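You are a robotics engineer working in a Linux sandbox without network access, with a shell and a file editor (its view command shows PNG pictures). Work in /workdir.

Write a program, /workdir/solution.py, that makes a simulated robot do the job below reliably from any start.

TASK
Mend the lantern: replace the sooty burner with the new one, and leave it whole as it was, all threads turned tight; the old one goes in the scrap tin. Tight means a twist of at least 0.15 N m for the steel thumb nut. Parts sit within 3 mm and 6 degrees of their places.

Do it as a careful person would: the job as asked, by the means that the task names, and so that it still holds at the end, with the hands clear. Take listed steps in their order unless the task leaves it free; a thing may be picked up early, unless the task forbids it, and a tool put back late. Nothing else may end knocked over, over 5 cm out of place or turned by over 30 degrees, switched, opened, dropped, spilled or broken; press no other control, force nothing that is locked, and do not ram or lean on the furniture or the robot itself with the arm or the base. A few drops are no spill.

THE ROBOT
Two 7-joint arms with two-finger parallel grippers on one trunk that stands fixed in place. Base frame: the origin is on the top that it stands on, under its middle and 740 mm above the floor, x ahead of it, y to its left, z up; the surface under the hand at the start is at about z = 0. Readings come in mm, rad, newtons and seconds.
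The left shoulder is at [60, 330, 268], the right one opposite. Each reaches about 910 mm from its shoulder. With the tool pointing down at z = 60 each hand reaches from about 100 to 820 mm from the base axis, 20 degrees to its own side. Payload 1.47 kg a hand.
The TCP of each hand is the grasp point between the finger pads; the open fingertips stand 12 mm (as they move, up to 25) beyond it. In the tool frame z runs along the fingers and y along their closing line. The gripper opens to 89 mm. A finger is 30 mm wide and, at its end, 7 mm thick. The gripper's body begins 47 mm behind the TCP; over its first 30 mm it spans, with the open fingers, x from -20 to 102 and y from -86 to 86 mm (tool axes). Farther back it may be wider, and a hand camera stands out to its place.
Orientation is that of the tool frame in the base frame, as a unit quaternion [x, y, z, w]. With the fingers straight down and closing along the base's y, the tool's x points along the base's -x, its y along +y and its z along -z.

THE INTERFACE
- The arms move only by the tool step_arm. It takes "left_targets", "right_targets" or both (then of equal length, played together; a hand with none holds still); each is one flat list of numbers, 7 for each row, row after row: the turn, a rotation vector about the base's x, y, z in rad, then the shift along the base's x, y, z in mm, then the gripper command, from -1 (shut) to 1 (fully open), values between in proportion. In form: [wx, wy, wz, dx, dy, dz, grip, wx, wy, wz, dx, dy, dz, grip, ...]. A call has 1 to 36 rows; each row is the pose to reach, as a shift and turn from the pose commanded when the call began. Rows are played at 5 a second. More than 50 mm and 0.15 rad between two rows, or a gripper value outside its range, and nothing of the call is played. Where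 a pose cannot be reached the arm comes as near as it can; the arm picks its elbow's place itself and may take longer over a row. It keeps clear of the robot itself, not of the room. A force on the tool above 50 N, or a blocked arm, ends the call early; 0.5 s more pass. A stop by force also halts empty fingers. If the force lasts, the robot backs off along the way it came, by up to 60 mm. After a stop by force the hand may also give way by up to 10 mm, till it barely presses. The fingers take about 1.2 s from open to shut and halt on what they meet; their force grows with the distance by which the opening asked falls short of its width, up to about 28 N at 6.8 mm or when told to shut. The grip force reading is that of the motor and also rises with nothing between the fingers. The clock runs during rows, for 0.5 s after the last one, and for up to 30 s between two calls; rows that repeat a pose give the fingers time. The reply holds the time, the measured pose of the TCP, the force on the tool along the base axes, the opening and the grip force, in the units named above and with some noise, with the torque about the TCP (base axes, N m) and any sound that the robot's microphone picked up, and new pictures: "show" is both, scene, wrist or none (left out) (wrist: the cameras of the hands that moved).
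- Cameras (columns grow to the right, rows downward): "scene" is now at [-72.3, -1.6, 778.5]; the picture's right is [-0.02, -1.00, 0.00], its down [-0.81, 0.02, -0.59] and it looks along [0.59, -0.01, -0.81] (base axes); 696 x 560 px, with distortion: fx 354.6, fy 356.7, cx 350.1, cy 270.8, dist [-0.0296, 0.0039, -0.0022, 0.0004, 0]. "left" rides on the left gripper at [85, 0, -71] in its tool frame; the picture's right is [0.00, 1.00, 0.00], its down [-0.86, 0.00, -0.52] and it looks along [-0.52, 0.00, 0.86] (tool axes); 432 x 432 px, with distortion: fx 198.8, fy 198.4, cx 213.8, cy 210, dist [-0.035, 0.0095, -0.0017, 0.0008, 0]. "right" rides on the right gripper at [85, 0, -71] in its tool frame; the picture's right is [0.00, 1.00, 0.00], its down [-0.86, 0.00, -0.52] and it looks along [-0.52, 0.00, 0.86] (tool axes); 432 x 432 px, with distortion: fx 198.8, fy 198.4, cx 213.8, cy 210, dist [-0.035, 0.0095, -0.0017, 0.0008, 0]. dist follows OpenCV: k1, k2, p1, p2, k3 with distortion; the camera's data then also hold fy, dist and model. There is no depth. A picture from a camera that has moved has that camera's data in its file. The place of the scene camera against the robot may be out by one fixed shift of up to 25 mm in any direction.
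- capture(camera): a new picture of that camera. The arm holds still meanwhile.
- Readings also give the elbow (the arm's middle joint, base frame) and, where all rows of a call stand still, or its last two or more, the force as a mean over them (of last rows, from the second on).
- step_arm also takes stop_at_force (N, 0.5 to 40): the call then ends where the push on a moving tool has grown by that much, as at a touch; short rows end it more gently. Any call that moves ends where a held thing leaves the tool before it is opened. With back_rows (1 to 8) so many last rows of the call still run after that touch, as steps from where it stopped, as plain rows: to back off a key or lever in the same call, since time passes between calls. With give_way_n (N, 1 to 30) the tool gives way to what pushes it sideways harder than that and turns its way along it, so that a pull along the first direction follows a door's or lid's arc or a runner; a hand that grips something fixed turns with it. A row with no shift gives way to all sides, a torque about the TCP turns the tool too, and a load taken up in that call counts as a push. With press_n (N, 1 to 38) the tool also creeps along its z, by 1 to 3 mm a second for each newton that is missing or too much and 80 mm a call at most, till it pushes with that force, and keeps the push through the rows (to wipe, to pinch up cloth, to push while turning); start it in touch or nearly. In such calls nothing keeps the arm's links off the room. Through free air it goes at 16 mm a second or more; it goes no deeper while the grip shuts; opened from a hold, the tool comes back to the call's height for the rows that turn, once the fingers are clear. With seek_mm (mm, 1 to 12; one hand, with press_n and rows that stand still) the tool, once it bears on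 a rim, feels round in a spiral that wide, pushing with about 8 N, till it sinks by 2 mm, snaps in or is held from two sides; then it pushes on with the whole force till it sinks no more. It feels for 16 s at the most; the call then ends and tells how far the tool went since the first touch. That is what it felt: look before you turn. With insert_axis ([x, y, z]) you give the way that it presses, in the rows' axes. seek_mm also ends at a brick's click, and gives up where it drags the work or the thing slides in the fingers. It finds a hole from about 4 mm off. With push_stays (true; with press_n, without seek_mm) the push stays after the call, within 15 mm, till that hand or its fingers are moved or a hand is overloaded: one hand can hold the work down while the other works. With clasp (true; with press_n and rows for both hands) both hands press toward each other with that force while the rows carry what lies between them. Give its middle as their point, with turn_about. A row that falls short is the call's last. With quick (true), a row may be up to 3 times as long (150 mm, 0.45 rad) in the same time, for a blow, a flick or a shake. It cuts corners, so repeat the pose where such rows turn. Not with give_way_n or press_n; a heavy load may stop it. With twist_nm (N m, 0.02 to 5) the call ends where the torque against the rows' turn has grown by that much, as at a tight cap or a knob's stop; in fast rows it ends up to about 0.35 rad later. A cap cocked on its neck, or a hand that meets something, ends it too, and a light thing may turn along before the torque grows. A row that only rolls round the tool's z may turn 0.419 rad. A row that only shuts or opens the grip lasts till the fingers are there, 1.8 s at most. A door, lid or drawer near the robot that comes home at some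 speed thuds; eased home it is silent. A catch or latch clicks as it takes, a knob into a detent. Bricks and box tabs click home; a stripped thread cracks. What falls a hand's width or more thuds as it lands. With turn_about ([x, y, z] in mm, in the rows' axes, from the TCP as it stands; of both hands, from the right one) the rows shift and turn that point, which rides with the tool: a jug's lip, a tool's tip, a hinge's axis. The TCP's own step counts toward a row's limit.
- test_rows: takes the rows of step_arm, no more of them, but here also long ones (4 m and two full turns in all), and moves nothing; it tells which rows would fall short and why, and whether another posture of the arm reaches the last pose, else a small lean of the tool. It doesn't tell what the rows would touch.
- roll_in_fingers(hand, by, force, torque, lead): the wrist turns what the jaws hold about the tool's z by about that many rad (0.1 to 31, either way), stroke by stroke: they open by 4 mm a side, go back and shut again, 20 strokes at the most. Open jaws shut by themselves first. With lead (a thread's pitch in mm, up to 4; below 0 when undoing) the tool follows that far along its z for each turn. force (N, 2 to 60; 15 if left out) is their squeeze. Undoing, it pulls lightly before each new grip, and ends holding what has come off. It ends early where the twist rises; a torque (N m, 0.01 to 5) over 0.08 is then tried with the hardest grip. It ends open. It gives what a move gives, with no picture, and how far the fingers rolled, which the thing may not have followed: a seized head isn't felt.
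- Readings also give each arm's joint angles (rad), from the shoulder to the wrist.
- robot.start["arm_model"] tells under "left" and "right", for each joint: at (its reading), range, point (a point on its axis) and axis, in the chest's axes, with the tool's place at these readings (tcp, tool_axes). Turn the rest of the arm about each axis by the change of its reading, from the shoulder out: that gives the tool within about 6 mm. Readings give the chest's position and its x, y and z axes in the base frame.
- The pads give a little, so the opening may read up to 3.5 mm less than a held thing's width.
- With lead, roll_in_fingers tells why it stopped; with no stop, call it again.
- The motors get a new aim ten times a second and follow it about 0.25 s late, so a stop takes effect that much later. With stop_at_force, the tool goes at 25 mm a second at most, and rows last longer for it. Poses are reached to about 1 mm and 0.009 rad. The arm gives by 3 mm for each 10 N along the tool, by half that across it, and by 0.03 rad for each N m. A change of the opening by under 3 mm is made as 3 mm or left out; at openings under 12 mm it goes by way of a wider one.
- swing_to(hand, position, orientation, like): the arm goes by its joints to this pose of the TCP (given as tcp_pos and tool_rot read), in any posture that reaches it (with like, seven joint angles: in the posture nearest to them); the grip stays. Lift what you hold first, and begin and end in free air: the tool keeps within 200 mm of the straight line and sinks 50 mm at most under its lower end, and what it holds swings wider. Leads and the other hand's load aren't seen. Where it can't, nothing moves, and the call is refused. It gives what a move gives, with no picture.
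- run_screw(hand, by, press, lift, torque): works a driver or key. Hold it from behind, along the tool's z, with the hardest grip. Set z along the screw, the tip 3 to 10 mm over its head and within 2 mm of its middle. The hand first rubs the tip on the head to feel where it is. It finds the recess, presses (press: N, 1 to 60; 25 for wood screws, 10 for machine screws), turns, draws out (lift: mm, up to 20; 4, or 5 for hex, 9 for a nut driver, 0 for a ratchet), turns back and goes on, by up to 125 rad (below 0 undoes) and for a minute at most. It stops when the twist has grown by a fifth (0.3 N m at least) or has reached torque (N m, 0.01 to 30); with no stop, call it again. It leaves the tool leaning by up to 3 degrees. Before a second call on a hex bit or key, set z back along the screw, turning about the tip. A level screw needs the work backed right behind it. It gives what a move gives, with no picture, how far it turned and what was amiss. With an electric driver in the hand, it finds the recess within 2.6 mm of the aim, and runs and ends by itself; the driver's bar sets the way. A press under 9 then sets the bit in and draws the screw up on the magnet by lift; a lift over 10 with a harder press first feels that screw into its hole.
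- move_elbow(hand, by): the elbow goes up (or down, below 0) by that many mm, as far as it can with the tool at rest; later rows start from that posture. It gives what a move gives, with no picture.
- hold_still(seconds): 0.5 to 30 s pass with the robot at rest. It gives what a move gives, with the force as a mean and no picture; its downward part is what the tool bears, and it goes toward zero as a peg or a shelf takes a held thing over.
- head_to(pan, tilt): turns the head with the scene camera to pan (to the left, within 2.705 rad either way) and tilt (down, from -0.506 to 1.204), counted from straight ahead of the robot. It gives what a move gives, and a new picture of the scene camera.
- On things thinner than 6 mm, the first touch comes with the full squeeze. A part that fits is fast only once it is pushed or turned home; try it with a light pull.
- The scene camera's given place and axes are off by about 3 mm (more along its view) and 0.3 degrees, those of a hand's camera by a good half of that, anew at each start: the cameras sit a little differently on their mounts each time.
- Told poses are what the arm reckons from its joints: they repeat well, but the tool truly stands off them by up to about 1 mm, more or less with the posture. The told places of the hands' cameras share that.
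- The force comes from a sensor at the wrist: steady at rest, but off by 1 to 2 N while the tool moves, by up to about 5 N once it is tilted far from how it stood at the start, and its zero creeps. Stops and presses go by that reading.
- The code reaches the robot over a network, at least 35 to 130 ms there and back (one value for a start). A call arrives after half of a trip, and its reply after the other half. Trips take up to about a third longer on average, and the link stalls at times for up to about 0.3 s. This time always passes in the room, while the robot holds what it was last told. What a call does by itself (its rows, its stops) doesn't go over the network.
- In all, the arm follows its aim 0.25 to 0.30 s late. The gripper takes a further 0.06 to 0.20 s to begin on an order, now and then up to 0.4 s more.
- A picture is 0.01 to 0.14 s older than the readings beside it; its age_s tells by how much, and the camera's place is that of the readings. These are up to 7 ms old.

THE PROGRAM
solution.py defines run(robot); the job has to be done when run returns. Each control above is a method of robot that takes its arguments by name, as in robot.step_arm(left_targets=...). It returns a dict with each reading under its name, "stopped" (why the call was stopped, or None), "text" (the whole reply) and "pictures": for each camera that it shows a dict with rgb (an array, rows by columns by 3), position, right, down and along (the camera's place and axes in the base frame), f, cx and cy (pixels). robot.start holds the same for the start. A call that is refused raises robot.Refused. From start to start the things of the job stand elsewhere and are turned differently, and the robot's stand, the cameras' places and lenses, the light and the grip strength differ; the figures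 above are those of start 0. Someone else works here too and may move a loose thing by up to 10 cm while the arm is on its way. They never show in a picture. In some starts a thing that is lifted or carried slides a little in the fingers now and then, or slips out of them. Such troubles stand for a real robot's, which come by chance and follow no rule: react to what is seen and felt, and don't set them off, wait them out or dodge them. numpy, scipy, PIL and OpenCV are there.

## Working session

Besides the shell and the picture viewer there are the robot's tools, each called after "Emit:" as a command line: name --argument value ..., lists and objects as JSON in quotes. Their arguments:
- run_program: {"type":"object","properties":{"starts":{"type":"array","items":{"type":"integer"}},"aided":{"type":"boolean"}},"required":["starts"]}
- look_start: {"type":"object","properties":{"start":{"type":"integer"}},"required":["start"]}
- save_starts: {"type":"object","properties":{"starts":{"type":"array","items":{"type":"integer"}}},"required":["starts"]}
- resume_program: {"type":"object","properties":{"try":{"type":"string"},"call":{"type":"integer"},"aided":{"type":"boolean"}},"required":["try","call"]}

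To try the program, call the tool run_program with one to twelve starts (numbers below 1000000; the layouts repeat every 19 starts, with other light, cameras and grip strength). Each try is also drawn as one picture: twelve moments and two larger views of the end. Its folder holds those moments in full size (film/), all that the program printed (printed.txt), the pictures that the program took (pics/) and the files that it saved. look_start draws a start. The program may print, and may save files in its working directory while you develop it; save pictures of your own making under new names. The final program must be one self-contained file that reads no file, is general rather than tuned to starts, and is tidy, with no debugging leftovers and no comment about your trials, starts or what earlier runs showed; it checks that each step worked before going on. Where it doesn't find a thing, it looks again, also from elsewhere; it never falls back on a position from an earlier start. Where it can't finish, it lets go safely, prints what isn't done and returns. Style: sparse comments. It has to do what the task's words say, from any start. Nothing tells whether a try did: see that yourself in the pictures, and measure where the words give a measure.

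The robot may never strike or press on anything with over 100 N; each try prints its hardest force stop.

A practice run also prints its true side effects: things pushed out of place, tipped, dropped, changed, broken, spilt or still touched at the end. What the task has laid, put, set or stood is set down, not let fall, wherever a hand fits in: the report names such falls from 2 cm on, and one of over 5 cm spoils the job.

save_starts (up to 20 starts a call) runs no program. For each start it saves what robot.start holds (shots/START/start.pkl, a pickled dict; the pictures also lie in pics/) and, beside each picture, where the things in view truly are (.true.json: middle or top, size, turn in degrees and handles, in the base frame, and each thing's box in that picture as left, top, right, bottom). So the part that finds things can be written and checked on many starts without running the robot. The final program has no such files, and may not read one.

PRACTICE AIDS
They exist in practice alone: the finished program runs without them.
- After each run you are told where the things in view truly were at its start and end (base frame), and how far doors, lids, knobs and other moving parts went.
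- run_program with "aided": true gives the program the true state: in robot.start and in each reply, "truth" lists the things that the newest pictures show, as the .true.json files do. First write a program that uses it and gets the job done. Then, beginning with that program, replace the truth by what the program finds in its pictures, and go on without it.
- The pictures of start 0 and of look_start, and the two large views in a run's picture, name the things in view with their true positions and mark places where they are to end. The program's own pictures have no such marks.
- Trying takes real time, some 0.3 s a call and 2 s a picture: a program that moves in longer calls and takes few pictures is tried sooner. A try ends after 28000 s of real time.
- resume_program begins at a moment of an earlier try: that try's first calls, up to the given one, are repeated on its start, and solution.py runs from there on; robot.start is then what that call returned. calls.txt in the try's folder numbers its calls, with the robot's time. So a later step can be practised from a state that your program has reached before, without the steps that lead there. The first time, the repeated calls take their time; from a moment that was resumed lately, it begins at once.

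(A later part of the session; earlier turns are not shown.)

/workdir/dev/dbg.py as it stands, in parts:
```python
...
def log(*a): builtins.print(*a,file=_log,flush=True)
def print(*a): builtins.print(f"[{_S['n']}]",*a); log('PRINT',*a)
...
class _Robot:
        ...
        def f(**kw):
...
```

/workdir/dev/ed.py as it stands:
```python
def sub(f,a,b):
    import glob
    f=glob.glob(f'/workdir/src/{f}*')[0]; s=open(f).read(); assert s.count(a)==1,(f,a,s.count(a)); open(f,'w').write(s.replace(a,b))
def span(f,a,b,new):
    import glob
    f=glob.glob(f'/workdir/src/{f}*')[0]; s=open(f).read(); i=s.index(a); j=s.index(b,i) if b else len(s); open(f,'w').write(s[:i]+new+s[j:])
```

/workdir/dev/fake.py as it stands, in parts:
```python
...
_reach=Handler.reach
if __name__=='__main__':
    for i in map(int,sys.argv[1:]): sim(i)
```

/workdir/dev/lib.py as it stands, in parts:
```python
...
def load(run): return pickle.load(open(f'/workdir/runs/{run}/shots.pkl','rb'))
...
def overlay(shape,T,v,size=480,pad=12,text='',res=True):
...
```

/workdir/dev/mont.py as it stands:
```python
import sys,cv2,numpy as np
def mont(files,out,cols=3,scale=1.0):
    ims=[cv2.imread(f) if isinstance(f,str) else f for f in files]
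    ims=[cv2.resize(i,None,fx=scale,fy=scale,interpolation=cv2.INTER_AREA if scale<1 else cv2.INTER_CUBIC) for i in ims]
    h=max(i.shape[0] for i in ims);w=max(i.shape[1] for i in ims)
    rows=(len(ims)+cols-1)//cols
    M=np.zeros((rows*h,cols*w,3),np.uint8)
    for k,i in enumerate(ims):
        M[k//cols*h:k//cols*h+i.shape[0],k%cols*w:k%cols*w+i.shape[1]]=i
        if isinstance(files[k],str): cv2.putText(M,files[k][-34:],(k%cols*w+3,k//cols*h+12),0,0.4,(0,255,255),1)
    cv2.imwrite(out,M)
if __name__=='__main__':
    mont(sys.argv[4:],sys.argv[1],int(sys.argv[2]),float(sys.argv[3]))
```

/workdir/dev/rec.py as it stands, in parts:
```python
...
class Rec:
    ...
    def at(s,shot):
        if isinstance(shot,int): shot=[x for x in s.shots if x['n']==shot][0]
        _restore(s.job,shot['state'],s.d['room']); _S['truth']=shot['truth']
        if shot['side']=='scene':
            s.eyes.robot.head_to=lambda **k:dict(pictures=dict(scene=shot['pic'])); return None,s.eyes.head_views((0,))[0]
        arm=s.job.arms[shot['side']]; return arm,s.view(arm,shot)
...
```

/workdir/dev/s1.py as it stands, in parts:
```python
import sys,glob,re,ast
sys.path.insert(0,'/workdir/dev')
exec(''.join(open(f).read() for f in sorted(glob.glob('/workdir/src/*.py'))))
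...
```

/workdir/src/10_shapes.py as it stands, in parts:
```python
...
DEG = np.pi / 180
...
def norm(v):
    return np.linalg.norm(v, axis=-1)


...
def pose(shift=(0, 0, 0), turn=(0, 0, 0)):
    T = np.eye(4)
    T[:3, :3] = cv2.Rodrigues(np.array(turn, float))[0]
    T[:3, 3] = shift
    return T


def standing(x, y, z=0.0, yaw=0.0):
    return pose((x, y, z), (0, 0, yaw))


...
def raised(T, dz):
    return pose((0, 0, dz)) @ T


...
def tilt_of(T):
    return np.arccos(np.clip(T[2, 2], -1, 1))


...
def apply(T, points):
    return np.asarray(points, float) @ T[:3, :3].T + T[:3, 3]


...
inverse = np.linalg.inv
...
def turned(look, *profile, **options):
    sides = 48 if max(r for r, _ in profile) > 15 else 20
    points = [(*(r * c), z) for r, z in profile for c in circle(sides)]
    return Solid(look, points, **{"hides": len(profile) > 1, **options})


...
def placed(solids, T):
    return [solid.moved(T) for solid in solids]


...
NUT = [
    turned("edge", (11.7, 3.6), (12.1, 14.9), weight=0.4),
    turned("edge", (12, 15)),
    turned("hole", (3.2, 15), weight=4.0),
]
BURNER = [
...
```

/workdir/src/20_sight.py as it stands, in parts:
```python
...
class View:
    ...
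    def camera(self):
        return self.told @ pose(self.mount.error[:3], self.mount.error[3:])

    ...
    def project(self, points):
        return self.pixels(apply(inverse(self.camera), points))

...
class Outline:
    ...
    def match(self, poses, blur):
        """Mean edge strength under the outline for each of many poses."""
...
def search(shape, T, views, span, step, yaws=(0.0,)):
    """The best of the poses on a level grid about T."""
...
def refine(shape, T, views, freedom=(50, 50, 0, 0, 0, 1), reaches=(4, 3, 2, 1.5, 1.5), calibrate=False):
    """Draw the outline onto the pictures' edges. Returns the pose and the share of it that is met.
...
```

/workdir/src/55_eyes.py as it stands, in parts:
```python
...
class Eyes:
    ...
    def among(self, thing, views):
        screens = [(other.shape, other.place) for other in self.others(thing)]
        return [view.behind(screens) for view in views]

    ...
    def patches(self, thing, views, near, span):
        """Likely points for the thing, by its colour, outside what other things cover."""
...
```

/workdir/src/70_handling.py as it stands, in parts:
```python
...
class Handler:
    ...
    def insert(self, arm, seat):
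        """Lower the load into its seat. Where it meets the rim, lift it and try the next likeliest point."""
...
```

View /workdir/runs/028_start192/film.png

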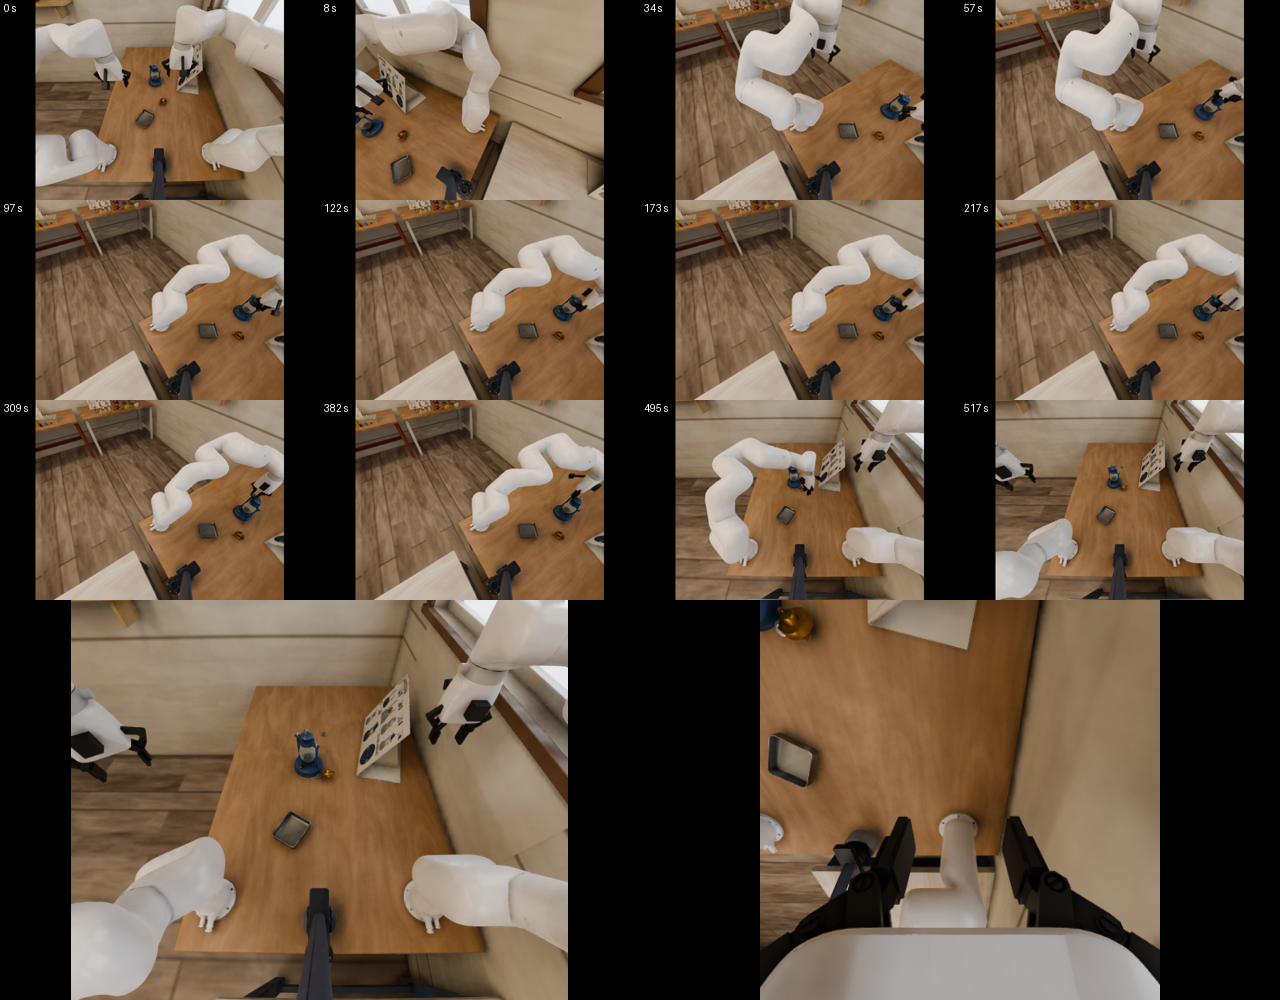

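```bash
cd /workdir && cat > dev/s4.py <<'E'
import pickle
for r in (190,192,207,208,209):
    d=pickle.load(open(f'/workdir/runs/028_start{r}/rec.pkl','rb'))
    print(r,[(s['n'],None if s['truth'] is None else len(s['truth'])) for s in d['shots'] if s['n']>100][:22])
    for s in d['shots']:
        if s['truth'] and s['n']>150 and r in(192,209): print('  ',s['n'],[(t['centre'],t['tilt']) for t in s['truth'] if 'nut' in t['name']])
E
python dev/s4.py; grep -h ">>" runs/028*/log.txt | sed 's/[0-9.]\+/N/g' | sort | uniq -c | sort -rn | head
```

```text
190 [(137, 10), (159, 10), (162, 10), (165, 9), (168, 9), (171, 10), (174, 10), (178, 9), (233, 9), (258, 0), (261, 0), (264, 0), (269, 0), (289, 8), (292, 0), (295, 0), (298, 8), (301, 0), (304, 8), (308, 0), (330, 9), (333, 0)]
192 [(150, 10), (167, 0), (222, 0), (246, 0), (249, 0), (252, 0), (258, 0), (277, 0), (280, 0), (283, 0), (286, 0)]
207 [(136, 9), (163, 9), (166, 9), (169, 9), (172, 9), (176, 9), (179, 9), (184, 10), (239, 10), (268, 0), (271, 0), (275, 0), (277, 0), (281, 0), (301, 0), (304, 0), (307, 0), (310, 0), (314, 0), (334, 0), (338, 0), (341, 0)]
208 [(156, 10), (177, 0), (180, 0), (183, 0), (186, 0), (191, 0), (247, 0), (276, 0), (279, 0), (282, 0), (285, 0), (290, 0), (305, 0), (308, 0), (311, 0), (314, 0), (319, 0), (327, 0), (335, 0), (355, 0), (358, 0), (361, 0)]
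209 [(137, 10), (154, 9), (210, 9), (235, 8), (238, 9), (241, 8), (245, 10), (250, 9), (261, 10), (280, 9), (283, 9), (286, 9), (289, 9), (292, 10)]
   154 [([692.0, 102.0, 163.0], 0), ([602.0, 51.0, 169.0], 0)]
   210 [([692.0, 102.0, 168.0], 0), ([601.0, 50.0, 169.0], 0)]
   235 [([754.0, 319.0, 11.0], 90), ([602.0, 50.0, 169.0], 0)]
   238 [([754.0, 319.0, 11.0], 90), ([602.0, 50.0, 169.0], 0)]
   241 [([754.0, 319.0, 11.0], 90), ([602.0, 50.0, 169.0], 0)]
   245 [([754.0, 319.0, 11.0], 90), ([602.0, 50.0, 169.0], 0)]
   250 [([754.0, 319.0, 11.0], 90), ([602.0, 50.0, 169.0], 0)]
   261 [([754.0, 319.0, 11.0], 90), ([602.0, 50.0, 169.0], 0)]
   280 [([754.0, 319.0, 11.0], 90), ([602.0, 50.0, 169.0], 0)]
   283 [([754.0, 319.0, 11.0], 90), ([602.0, 50.0, 169.0], 0)]
   286 [([754.0, 319.0, 11.0], 90), ([602.0, 50.0, 169.0], 0)]
   289 [([754.0, 319.0, 11.0], 90), ([602.0, 50.0, 169.0], 0)]
   292 [([754.0, 319.0, 11.0], 90), ([602.0, 50.0, 169.0], 0)]
     33    >> heard: thud
      1    >> right hand out of reach, approached as far as the arm can: row N (row N: the arm is stretched; short by N mm and N rad)
```

```bash
cd /workdir && cat > dev/falls.py <<'E'
from rec import *
import re
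def falls(pat='028*'):
    for run in sorted(glob.glob('/workdir/runs/'+pat)):
        R=None; frm=None
        for l in open(run+'/log.txt'):
            m=re.match(r'DROP .*?\(([-\d.]+) ([-\d.]+) ([-\d.]+) y([-\d.]+)',l)
            if m: frm=standing(float(m[1]),float(m[2]),float(m[3]),float(m[4])*DEG)
            m=re.match(r'FALLSHOTS (.*?) (\[.*?\]) (\[.*\])',l)
            if m:
                R=R or Rec(run.split('/')[-1]); c=np.array(eval(m[3])); ns=eval(m[2]); th=[t for t in R.T.parts if t.name==m[1]][0]
                shots=[s for s in R.shots if s['n'] in ns]; tr=None
                for s in shots:
                    cand=[t for t in s['truth'] or [] if m[1].replace('first ','').replace('second ','') in t['name'] and norm(t['centre']-c)<30]
                    if cand: tr=cand[0]
                yield R,th,shots,tr,frm
def crop(v,c,mm,size=200):
    p=v.project(np.array([c],float))[0]; half=mm*v.focal[0]/apply(inverse(v.camera),c)[2]; k=size/2/half
    M=np.array([[k,0,size/2-k*p[0]],[0,k,size/2-k*p[1]]])
    return cv2.warpAffine(((v.rgb[...,::-1]/255)**0.8*255).astype(np.uint8),M,(size,size),flags=cv2.INTER_CUBIC)
if __name__=='__main__':
    rows={}
    for R,th,shots,tr,frm in falls():
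        ims=[]
        for s in shots:
            arm,v=R.at(s)
            if arm: ims.append(crop(v,tr['centre'],th.radius*2+6,130))
        ims=(ims+[ims[0]*0]*6)[:6]; cv2.putText(ims[0],f"{R.name[-3:]} t{tr['tilt']}",(2,12),0,.4,(0,255,255))
        if tr['tilt']>5 or tr['centre'][2]<55: rows.setdefault('n' if th.shape is NUT else 'b',[]).extend(ims)
    for k in rows: mont(rows[k],f'/tmp/{k}.png',12)
E
cd dev && python falls.py
```

```text
(no output)
```

View /tmp/n.png

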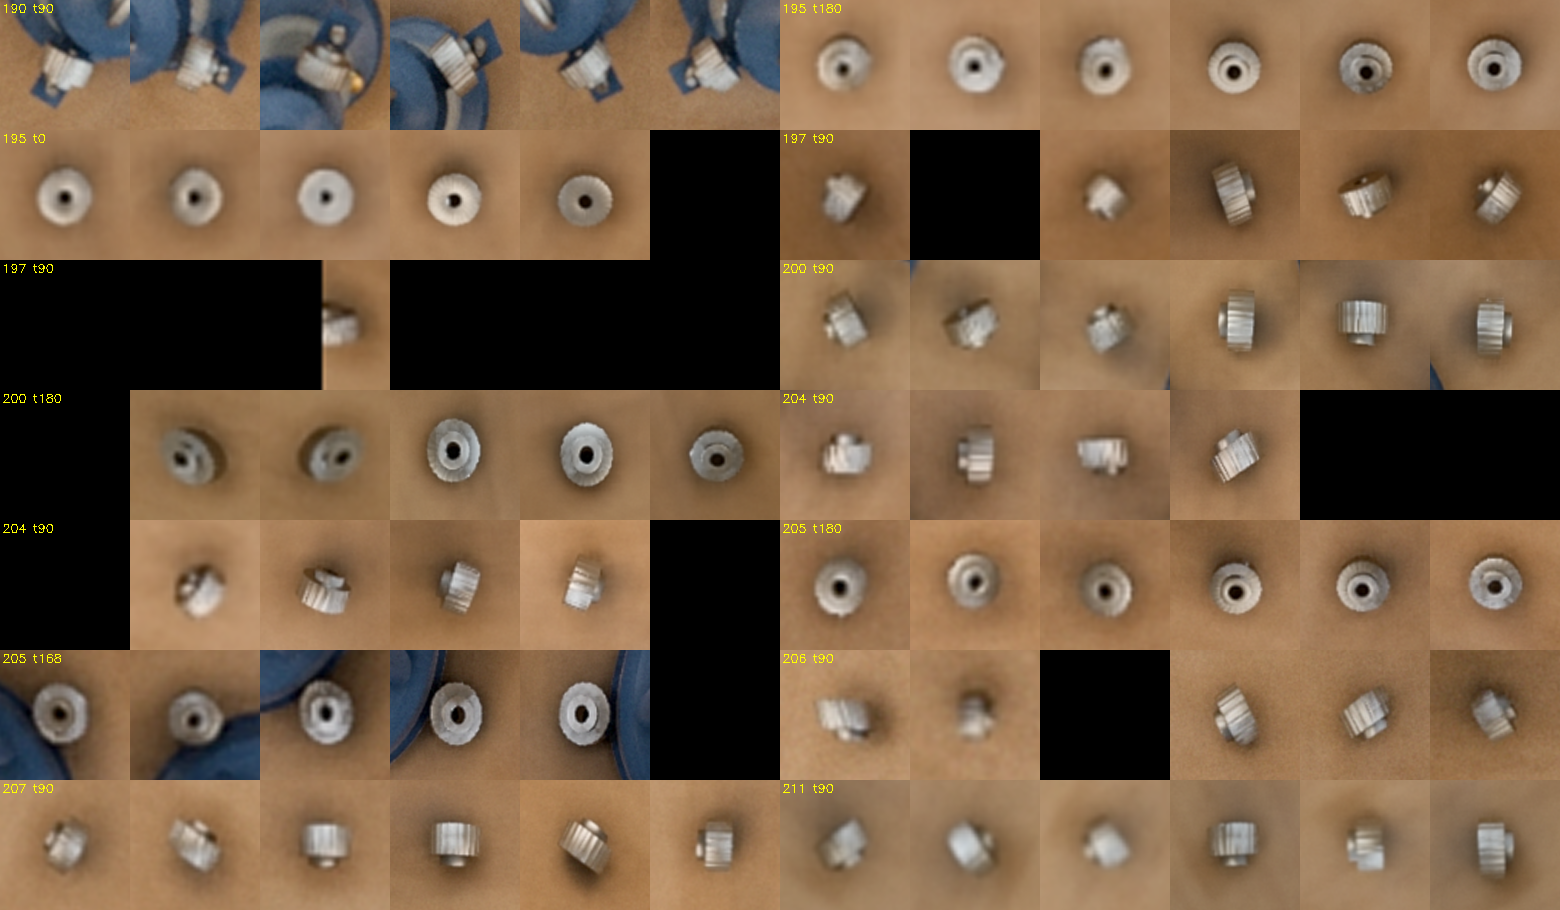

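View /tmp/b.png

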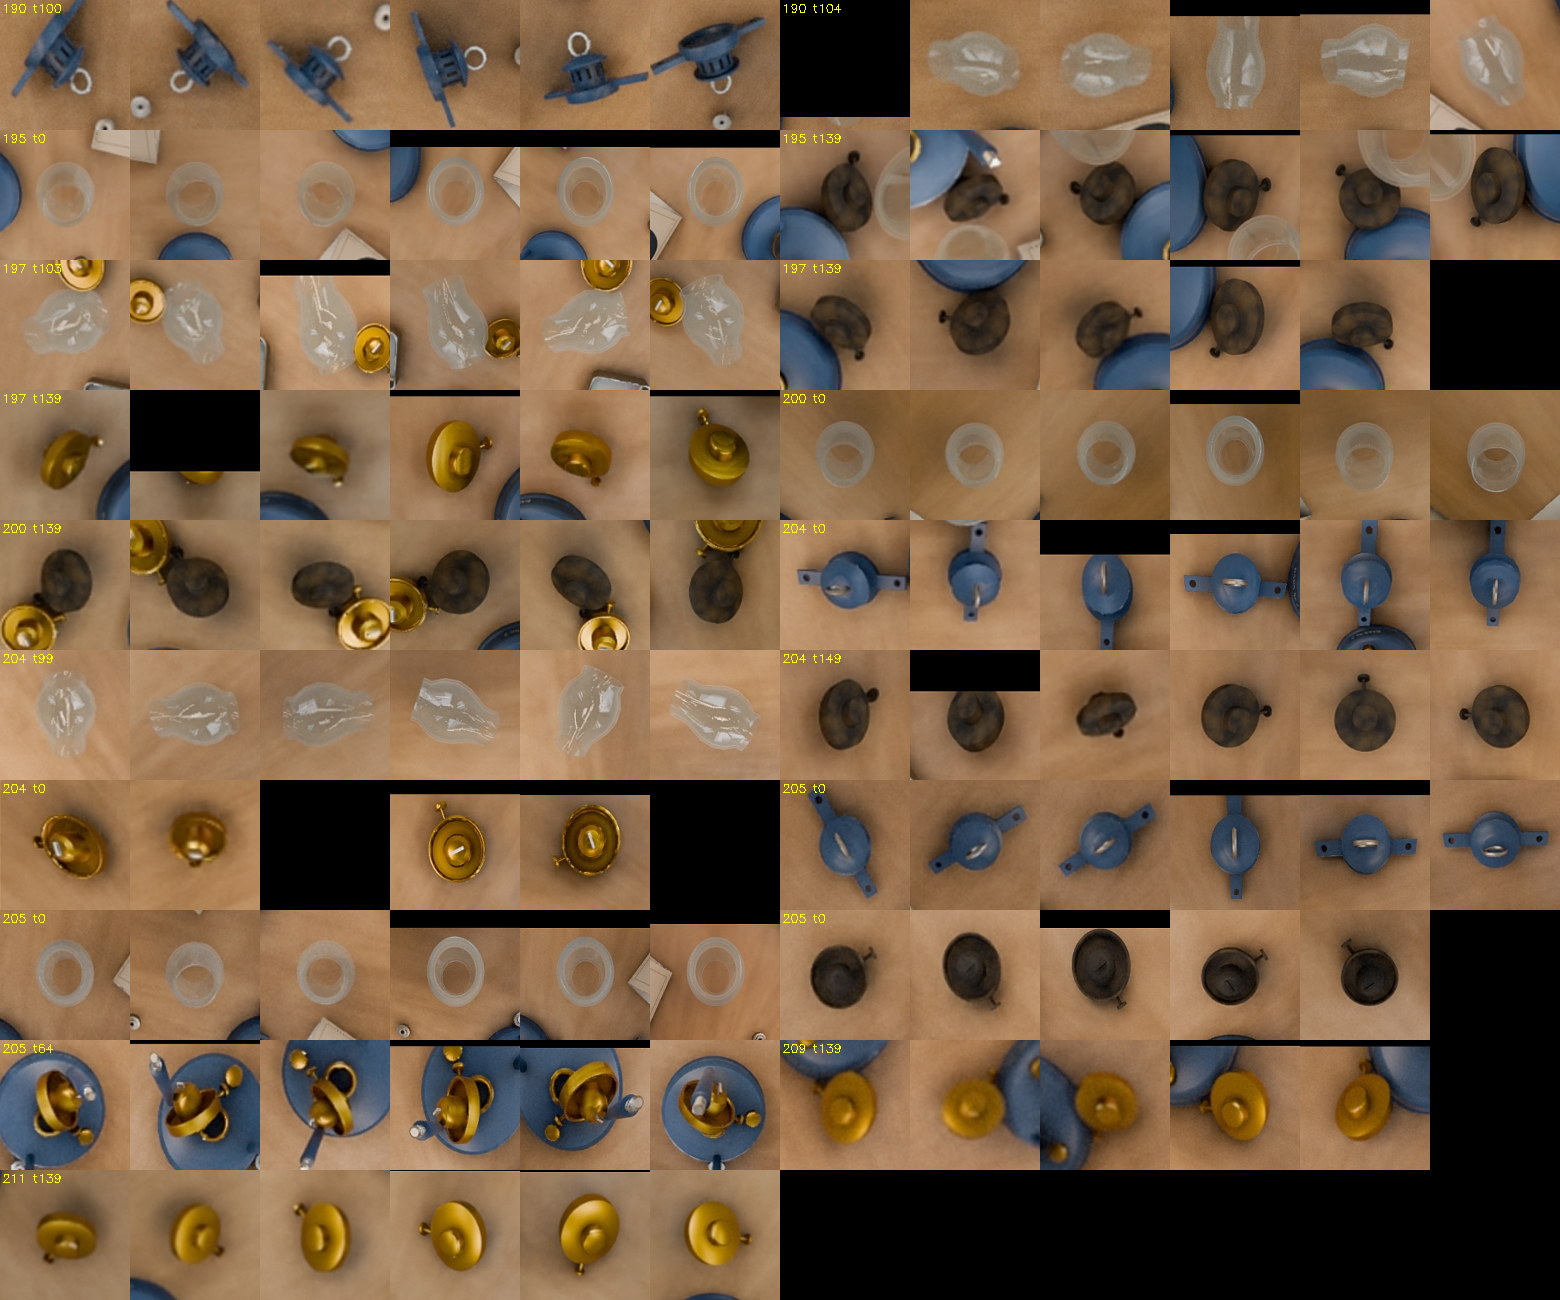

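```bash
cd /workdir && cat > /tmp/e.py <<'E'
import sys; sys.path.insert(0,'/workdir/dev')
from ed import *
sub('10','''    turned("hole", (3.2, 15), weight=4.0),
''','''    turned("edge", (6.5, 0), (6.5, 4)),
    *[turned("hole", (3.2, z), weight=4.0) for z in (0, 15)],
''')
E
python /tmp/e.py
cat > dev/s5.py <<'E'
from falls import *
TILTS={'grey':(0,90,180),'brass':(0,142),'soot':(0,142),'blue':(0,100),'glass':(0,102)}
MID={'grey':8,'brass':17,'soot':17,'blue':22,'glass':45}
def resting(shape,point,tilt):
    T=pose(point,(tilt,0,0)); return raised(T,point[2]-min(apply(T,s.points)[:,2].min() for s in shape))
def lying(self,thing,views,points):
    middle=pose((0,0,MID[thing.colour])); shape=placed(thing.shape,inverse(middle)); views=self.among(thing,views); fits=[]
    step=thing.radius/10+0.5
    for point,tilt in product(points,TILTS[thing.colour]):
        flat=tilt%180==0 and thing.round
        T=resting(shape,point,-tilt*DEG)
        T=search(shape,T,views,7*step,step,(0,) if flat else np.arange(0,360,10)*DEG)[0]
        if not thing.round:
            T=refine(shape,T,views,(9,9,9,0.1,0.1,0))[0]
            T=max((search(shape,T@standing(0,0,0,a),views,0,2) for a in np.arange(0,360,4)*DEG),key=lambda f:f[1])[0]
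        T,q=refine(shape,T,views,(9,9,9,0.1,0.1,0 if thing.round else 0.1))
        fits.append((T@inverse(middle),q))
    return fits
ims=[]
for R,th,shots,tr,frm in falls():
    if sys.argv[1]=='n' and th.shape is not NUT or sys.argv[1]=='b' and th.shape is NUT: continue
    V=[R.at(s) for s in shots]; V=[(s,v) for s,(a,v) in zip(shots,V) if a]
    far=[v for s,v in V if abs(v.camera[2,3]-360)<6]; close=[v for s,v in V if abs(v.camera[2,3]-360)>=6]
    th.lost=True; c=np.array(tr['centre']); t0=time.time()
    pts=R.eyes.patches(th,far,frm[:2,3],450); d=[round(norm(p-c[:2])) for p in pts]
    print(R.name[-3:],th.name[:8],'t',tr['tilt'],c,'patch',d,end=' ')
    if not d or min(d)>30 or not close: print(); continue
    p=pts[int(np.argmin(d))]; fits=lying(R.eyes,th,close,[(*p,0)]); T,q=max(fits,key=lambda f:f[1])
    print(len(close),' '.join(f't{tilt_of(T)/DEG:.0f}:{q:.2f}' for T,q in fits),'low',round(min(apply(T,s.points)[:,2].min() for s in th.shape),1),round(time.time()-t0,1))
    ims+=[overlay(th.shape,T,v,200,text=R.name[-3:]) for v in (close*2)[:2]]
mont(ims,'/tmp/o'+sys.argv[1]+'.png',8)
E
cd dev && (python s5.py n > /tmp/n.txt 2>&1 & python s5.py b; wait; cat /tmp/n.txt)
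```

```text
190 hood t 100 [472. 202.  26.] patch [13] 3 t7:0.22 t101:0.80 low 1.0 4.6
190 globe t 104 [673. -91.  36.] patch [13, 301, 32, 194] 3 t2:0.24 t104:0.44 low -3.1 0.8
195 globe t 0 [364. 128.  50.] patch [3, 400, 143, 453] 3 t2:0.52 t99:0.31 low -2.2 0.9
195 sooty bu t 139 [318. 162.  16.] patch [4, 282, 295] 3 t11:0.52 t143:0.33 low 2.4 3.3
195 new burn t 0 [230. 123.  57.] patch [447, 450] 
197 hood t 0 [591. -51. 178.] patch [75, 71] 
197 globe t 103 [494. 125.  35.] patch [12, 221, 357, 284] 3 t2:0.22 t103:0.25 low -1.9 1.0
197 sooty bu t 139 [ 596. -146.   16.] patch [12, 326, 310, 309] 2 t6:0.56 t142:0.38 low 3.5 2.6
197 new burn t 139 [649.  62.  16.] patch [4] 3 t1:0.32 t139:0.80 low -1.7 4.3
200 hood t 0 [354.  70. 178.] patch [73, 77, 243] 
200 globe t 0 [516. -71.  50.] patch [6, 122, 164, 204] 3 t0:0.55 t98:0.22 low 3.0 1.0
200 sooty bu t 139 [268. 182.  16.] patch [3] 3 t11:0.42 t143:0.26 low 2.7 3.5
200 new burn t 0 [356.  76.  57.] patch [338, 323, 389, 352] 
204 hood t 0 [585. 121.  34.] patch [1, 384] 3 t0:0.85 t102:0.18 low -0.2 5.4
204 globe t 99 [359. 245.  36.] patch [6, 112, 334, 112] 3 t3:0.26 t100:0.44 low -2.1 0.8
204 sooty bu t 149 [240. -94.  16.] patch [1, 305, 362, 345] 3 t18:0.84 t148:0.48 low -0.7 3.1
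204 new burn t 0 [771. 187.  21.] patch [3, 664, 698] 2 t1:0.90 t148:0.56 low -0.8 2.6
205 hood t 0 [ 203. -184.   34.] patch [3] 3 t0:0.82 t99:0.26 low 0.0 5.7
205 globe t 0 [ 374. -193.   50.] patch [7, 437, 164, 443] 3 t2:0.51 t99:0.25 low -2.3 1.0
205 sooty bu t 0 [494. -20.  21.] patch [5, 300] 3 t1:0.87 t155:0.62 low -2.4 3.6
205 new burn t 64 [358.   7.  62.] patch [] 
206 new burn t 0 [609.  56. 161.] patch [447] 
209 new burn t 139 [562. 104.  16.] patch [2] 2 t2:0.43 t138:0.72 low -1.2 3.8
211 new burn t 139 [581.  13.  16.] patch [2, 463, 437] 3 t1:0.49 t145:0.50 low -1.2 5.0
190 first th t 90 [612.  57. 167.] patch [356, 320, 346, 282] 
195 first th t 180 [393.   5.   8.] patch [6, 181, 236, 224] 3 t1:0.88 t90:0.45 t180:0.83 low -1.6 0.8
195 second t t 0 [327. 254.   8.] patch [262, 4, 367, 104] 2 t1:0.94 t86:0.42 t175:0.71 low 0.4 0.5
197 first th t 90 [ 465. -303.   11.] patch [9, 7, 255, 196] 3 t1:0.31 t90:0.57 t171:0.36 low -1.1 0.7
197 second t t 90 [951. 202.  11.] patch [6, 716, 713, 456] 
200 first th t 90 [266.  23.  11.] patch [3, 411, 342, 314] 3 t1:0.37 t93:0.51 t174:0.29 low -3.8 0.8
200 second t t 180 [550. 297.   8.] patch [3, 207, 341, 155] 3 t3:0.74 t90:0.43 t177:0.66 low -0.7 0.7
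204 first th t 90 [ 573. -114.   11.] patch [7, 228, 74, 92] 1 t0:0.28 t92:0.70 t176:0.34 low -5.4 0.3
204 second t t 90 [571. 330.  11.] patch [12, 450, 489, 734] 3 t4:0.33 t92:0.66 t175:0.37 low 0.9 0.7
205 first th t 180 [ 500. -172.    8.] patch [2, 424, 185, 198] 3 t3:0.89 t90:0.51 t179:0.82 low -3.3 0.8
205 second t t 168 [306. -83.  10.] patch [2, 213, 215, 353] 2 t8:0.92 t87:0.53 t174:0.91 low -2.1 0.6
206 first th t 90 [515. 313.  11.] patch [5, 421, 430, 360] 3 t1:0.30 t86:0.59 t174:0.33 low -2.8 0.9
206 second t t 0 [647.  83. 169.] patch [269, 199, 221, 302] 
207 first th t 90 [ 310. -148.   11.] patch [5, 366, 407, 412] 3 t4:0.38 t91:0.65 t175:0.37 low 0.7 0.9
209 second t t 0 [602.  50. 169.] patch [116, 308, 312, 377] 
211 first th t 90 [467.  77.  11.] patch [7, 268, 315, 305] 3 t4:0.36 t92:0.59 t175:0.35 low -3.6 0.9
211 second t t 0 [657.  93. 169.] patch [198, 203, 277, 407] 
```

```bash
cd /workdir && ls && ls src dev && wc -l src/*
```

```text
dev
pics
runs
shots
solution.py
src
start0
dev:
a.png
b.png
ba.py
ba2.py
base.py
cal.pkl
dbg.py
e1.py
e10.py
e11.py
e12.py
e13.py
e14.py
e15.py
e16.py
e17.py
e18.py
e19.py
e2.py
e20.py
e21.py
e22.py
e3.py
e4.py
e5.py
e6.py
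e7.py
e8.py
e9.py
ed.py
fake.py
falls.py
k0.py
k1.py
lib.py
mk.py
mont.py
p0.py
p1.py
p2.py
p3.py
q0.py
q1.py
r1.py
r2.py
r3.py
r4.py
r5.py
r6.py
r7.py
rec.py
s1.py
s2.py
s3.py
s4.py
s5.py
t0.py
t1.py
t2.py
t3.py
t4.py
v1.py
v2.py
v3.py
v4.py
v5.py
v6.py
v7.py
v8.py
vis.py

src:
10_shapes.py
15_arms.py
20_sight.py
30_room.py
40_things.py
50_hands.py
55_eyes.py
60_planner.py
70_handling.py
80_job.py
  185 src/10_shapes.py
  104 src/15_arms.py
  234 src/20_sight.py
  113 src/30_room.py
   99 src/40_things.py
  108 src/50_hands.py
  144 src/55_eyes.py
  264 src/60_planner.py
  277 src/70_handling.py
  147 src/80_job.py
 1675 total
```

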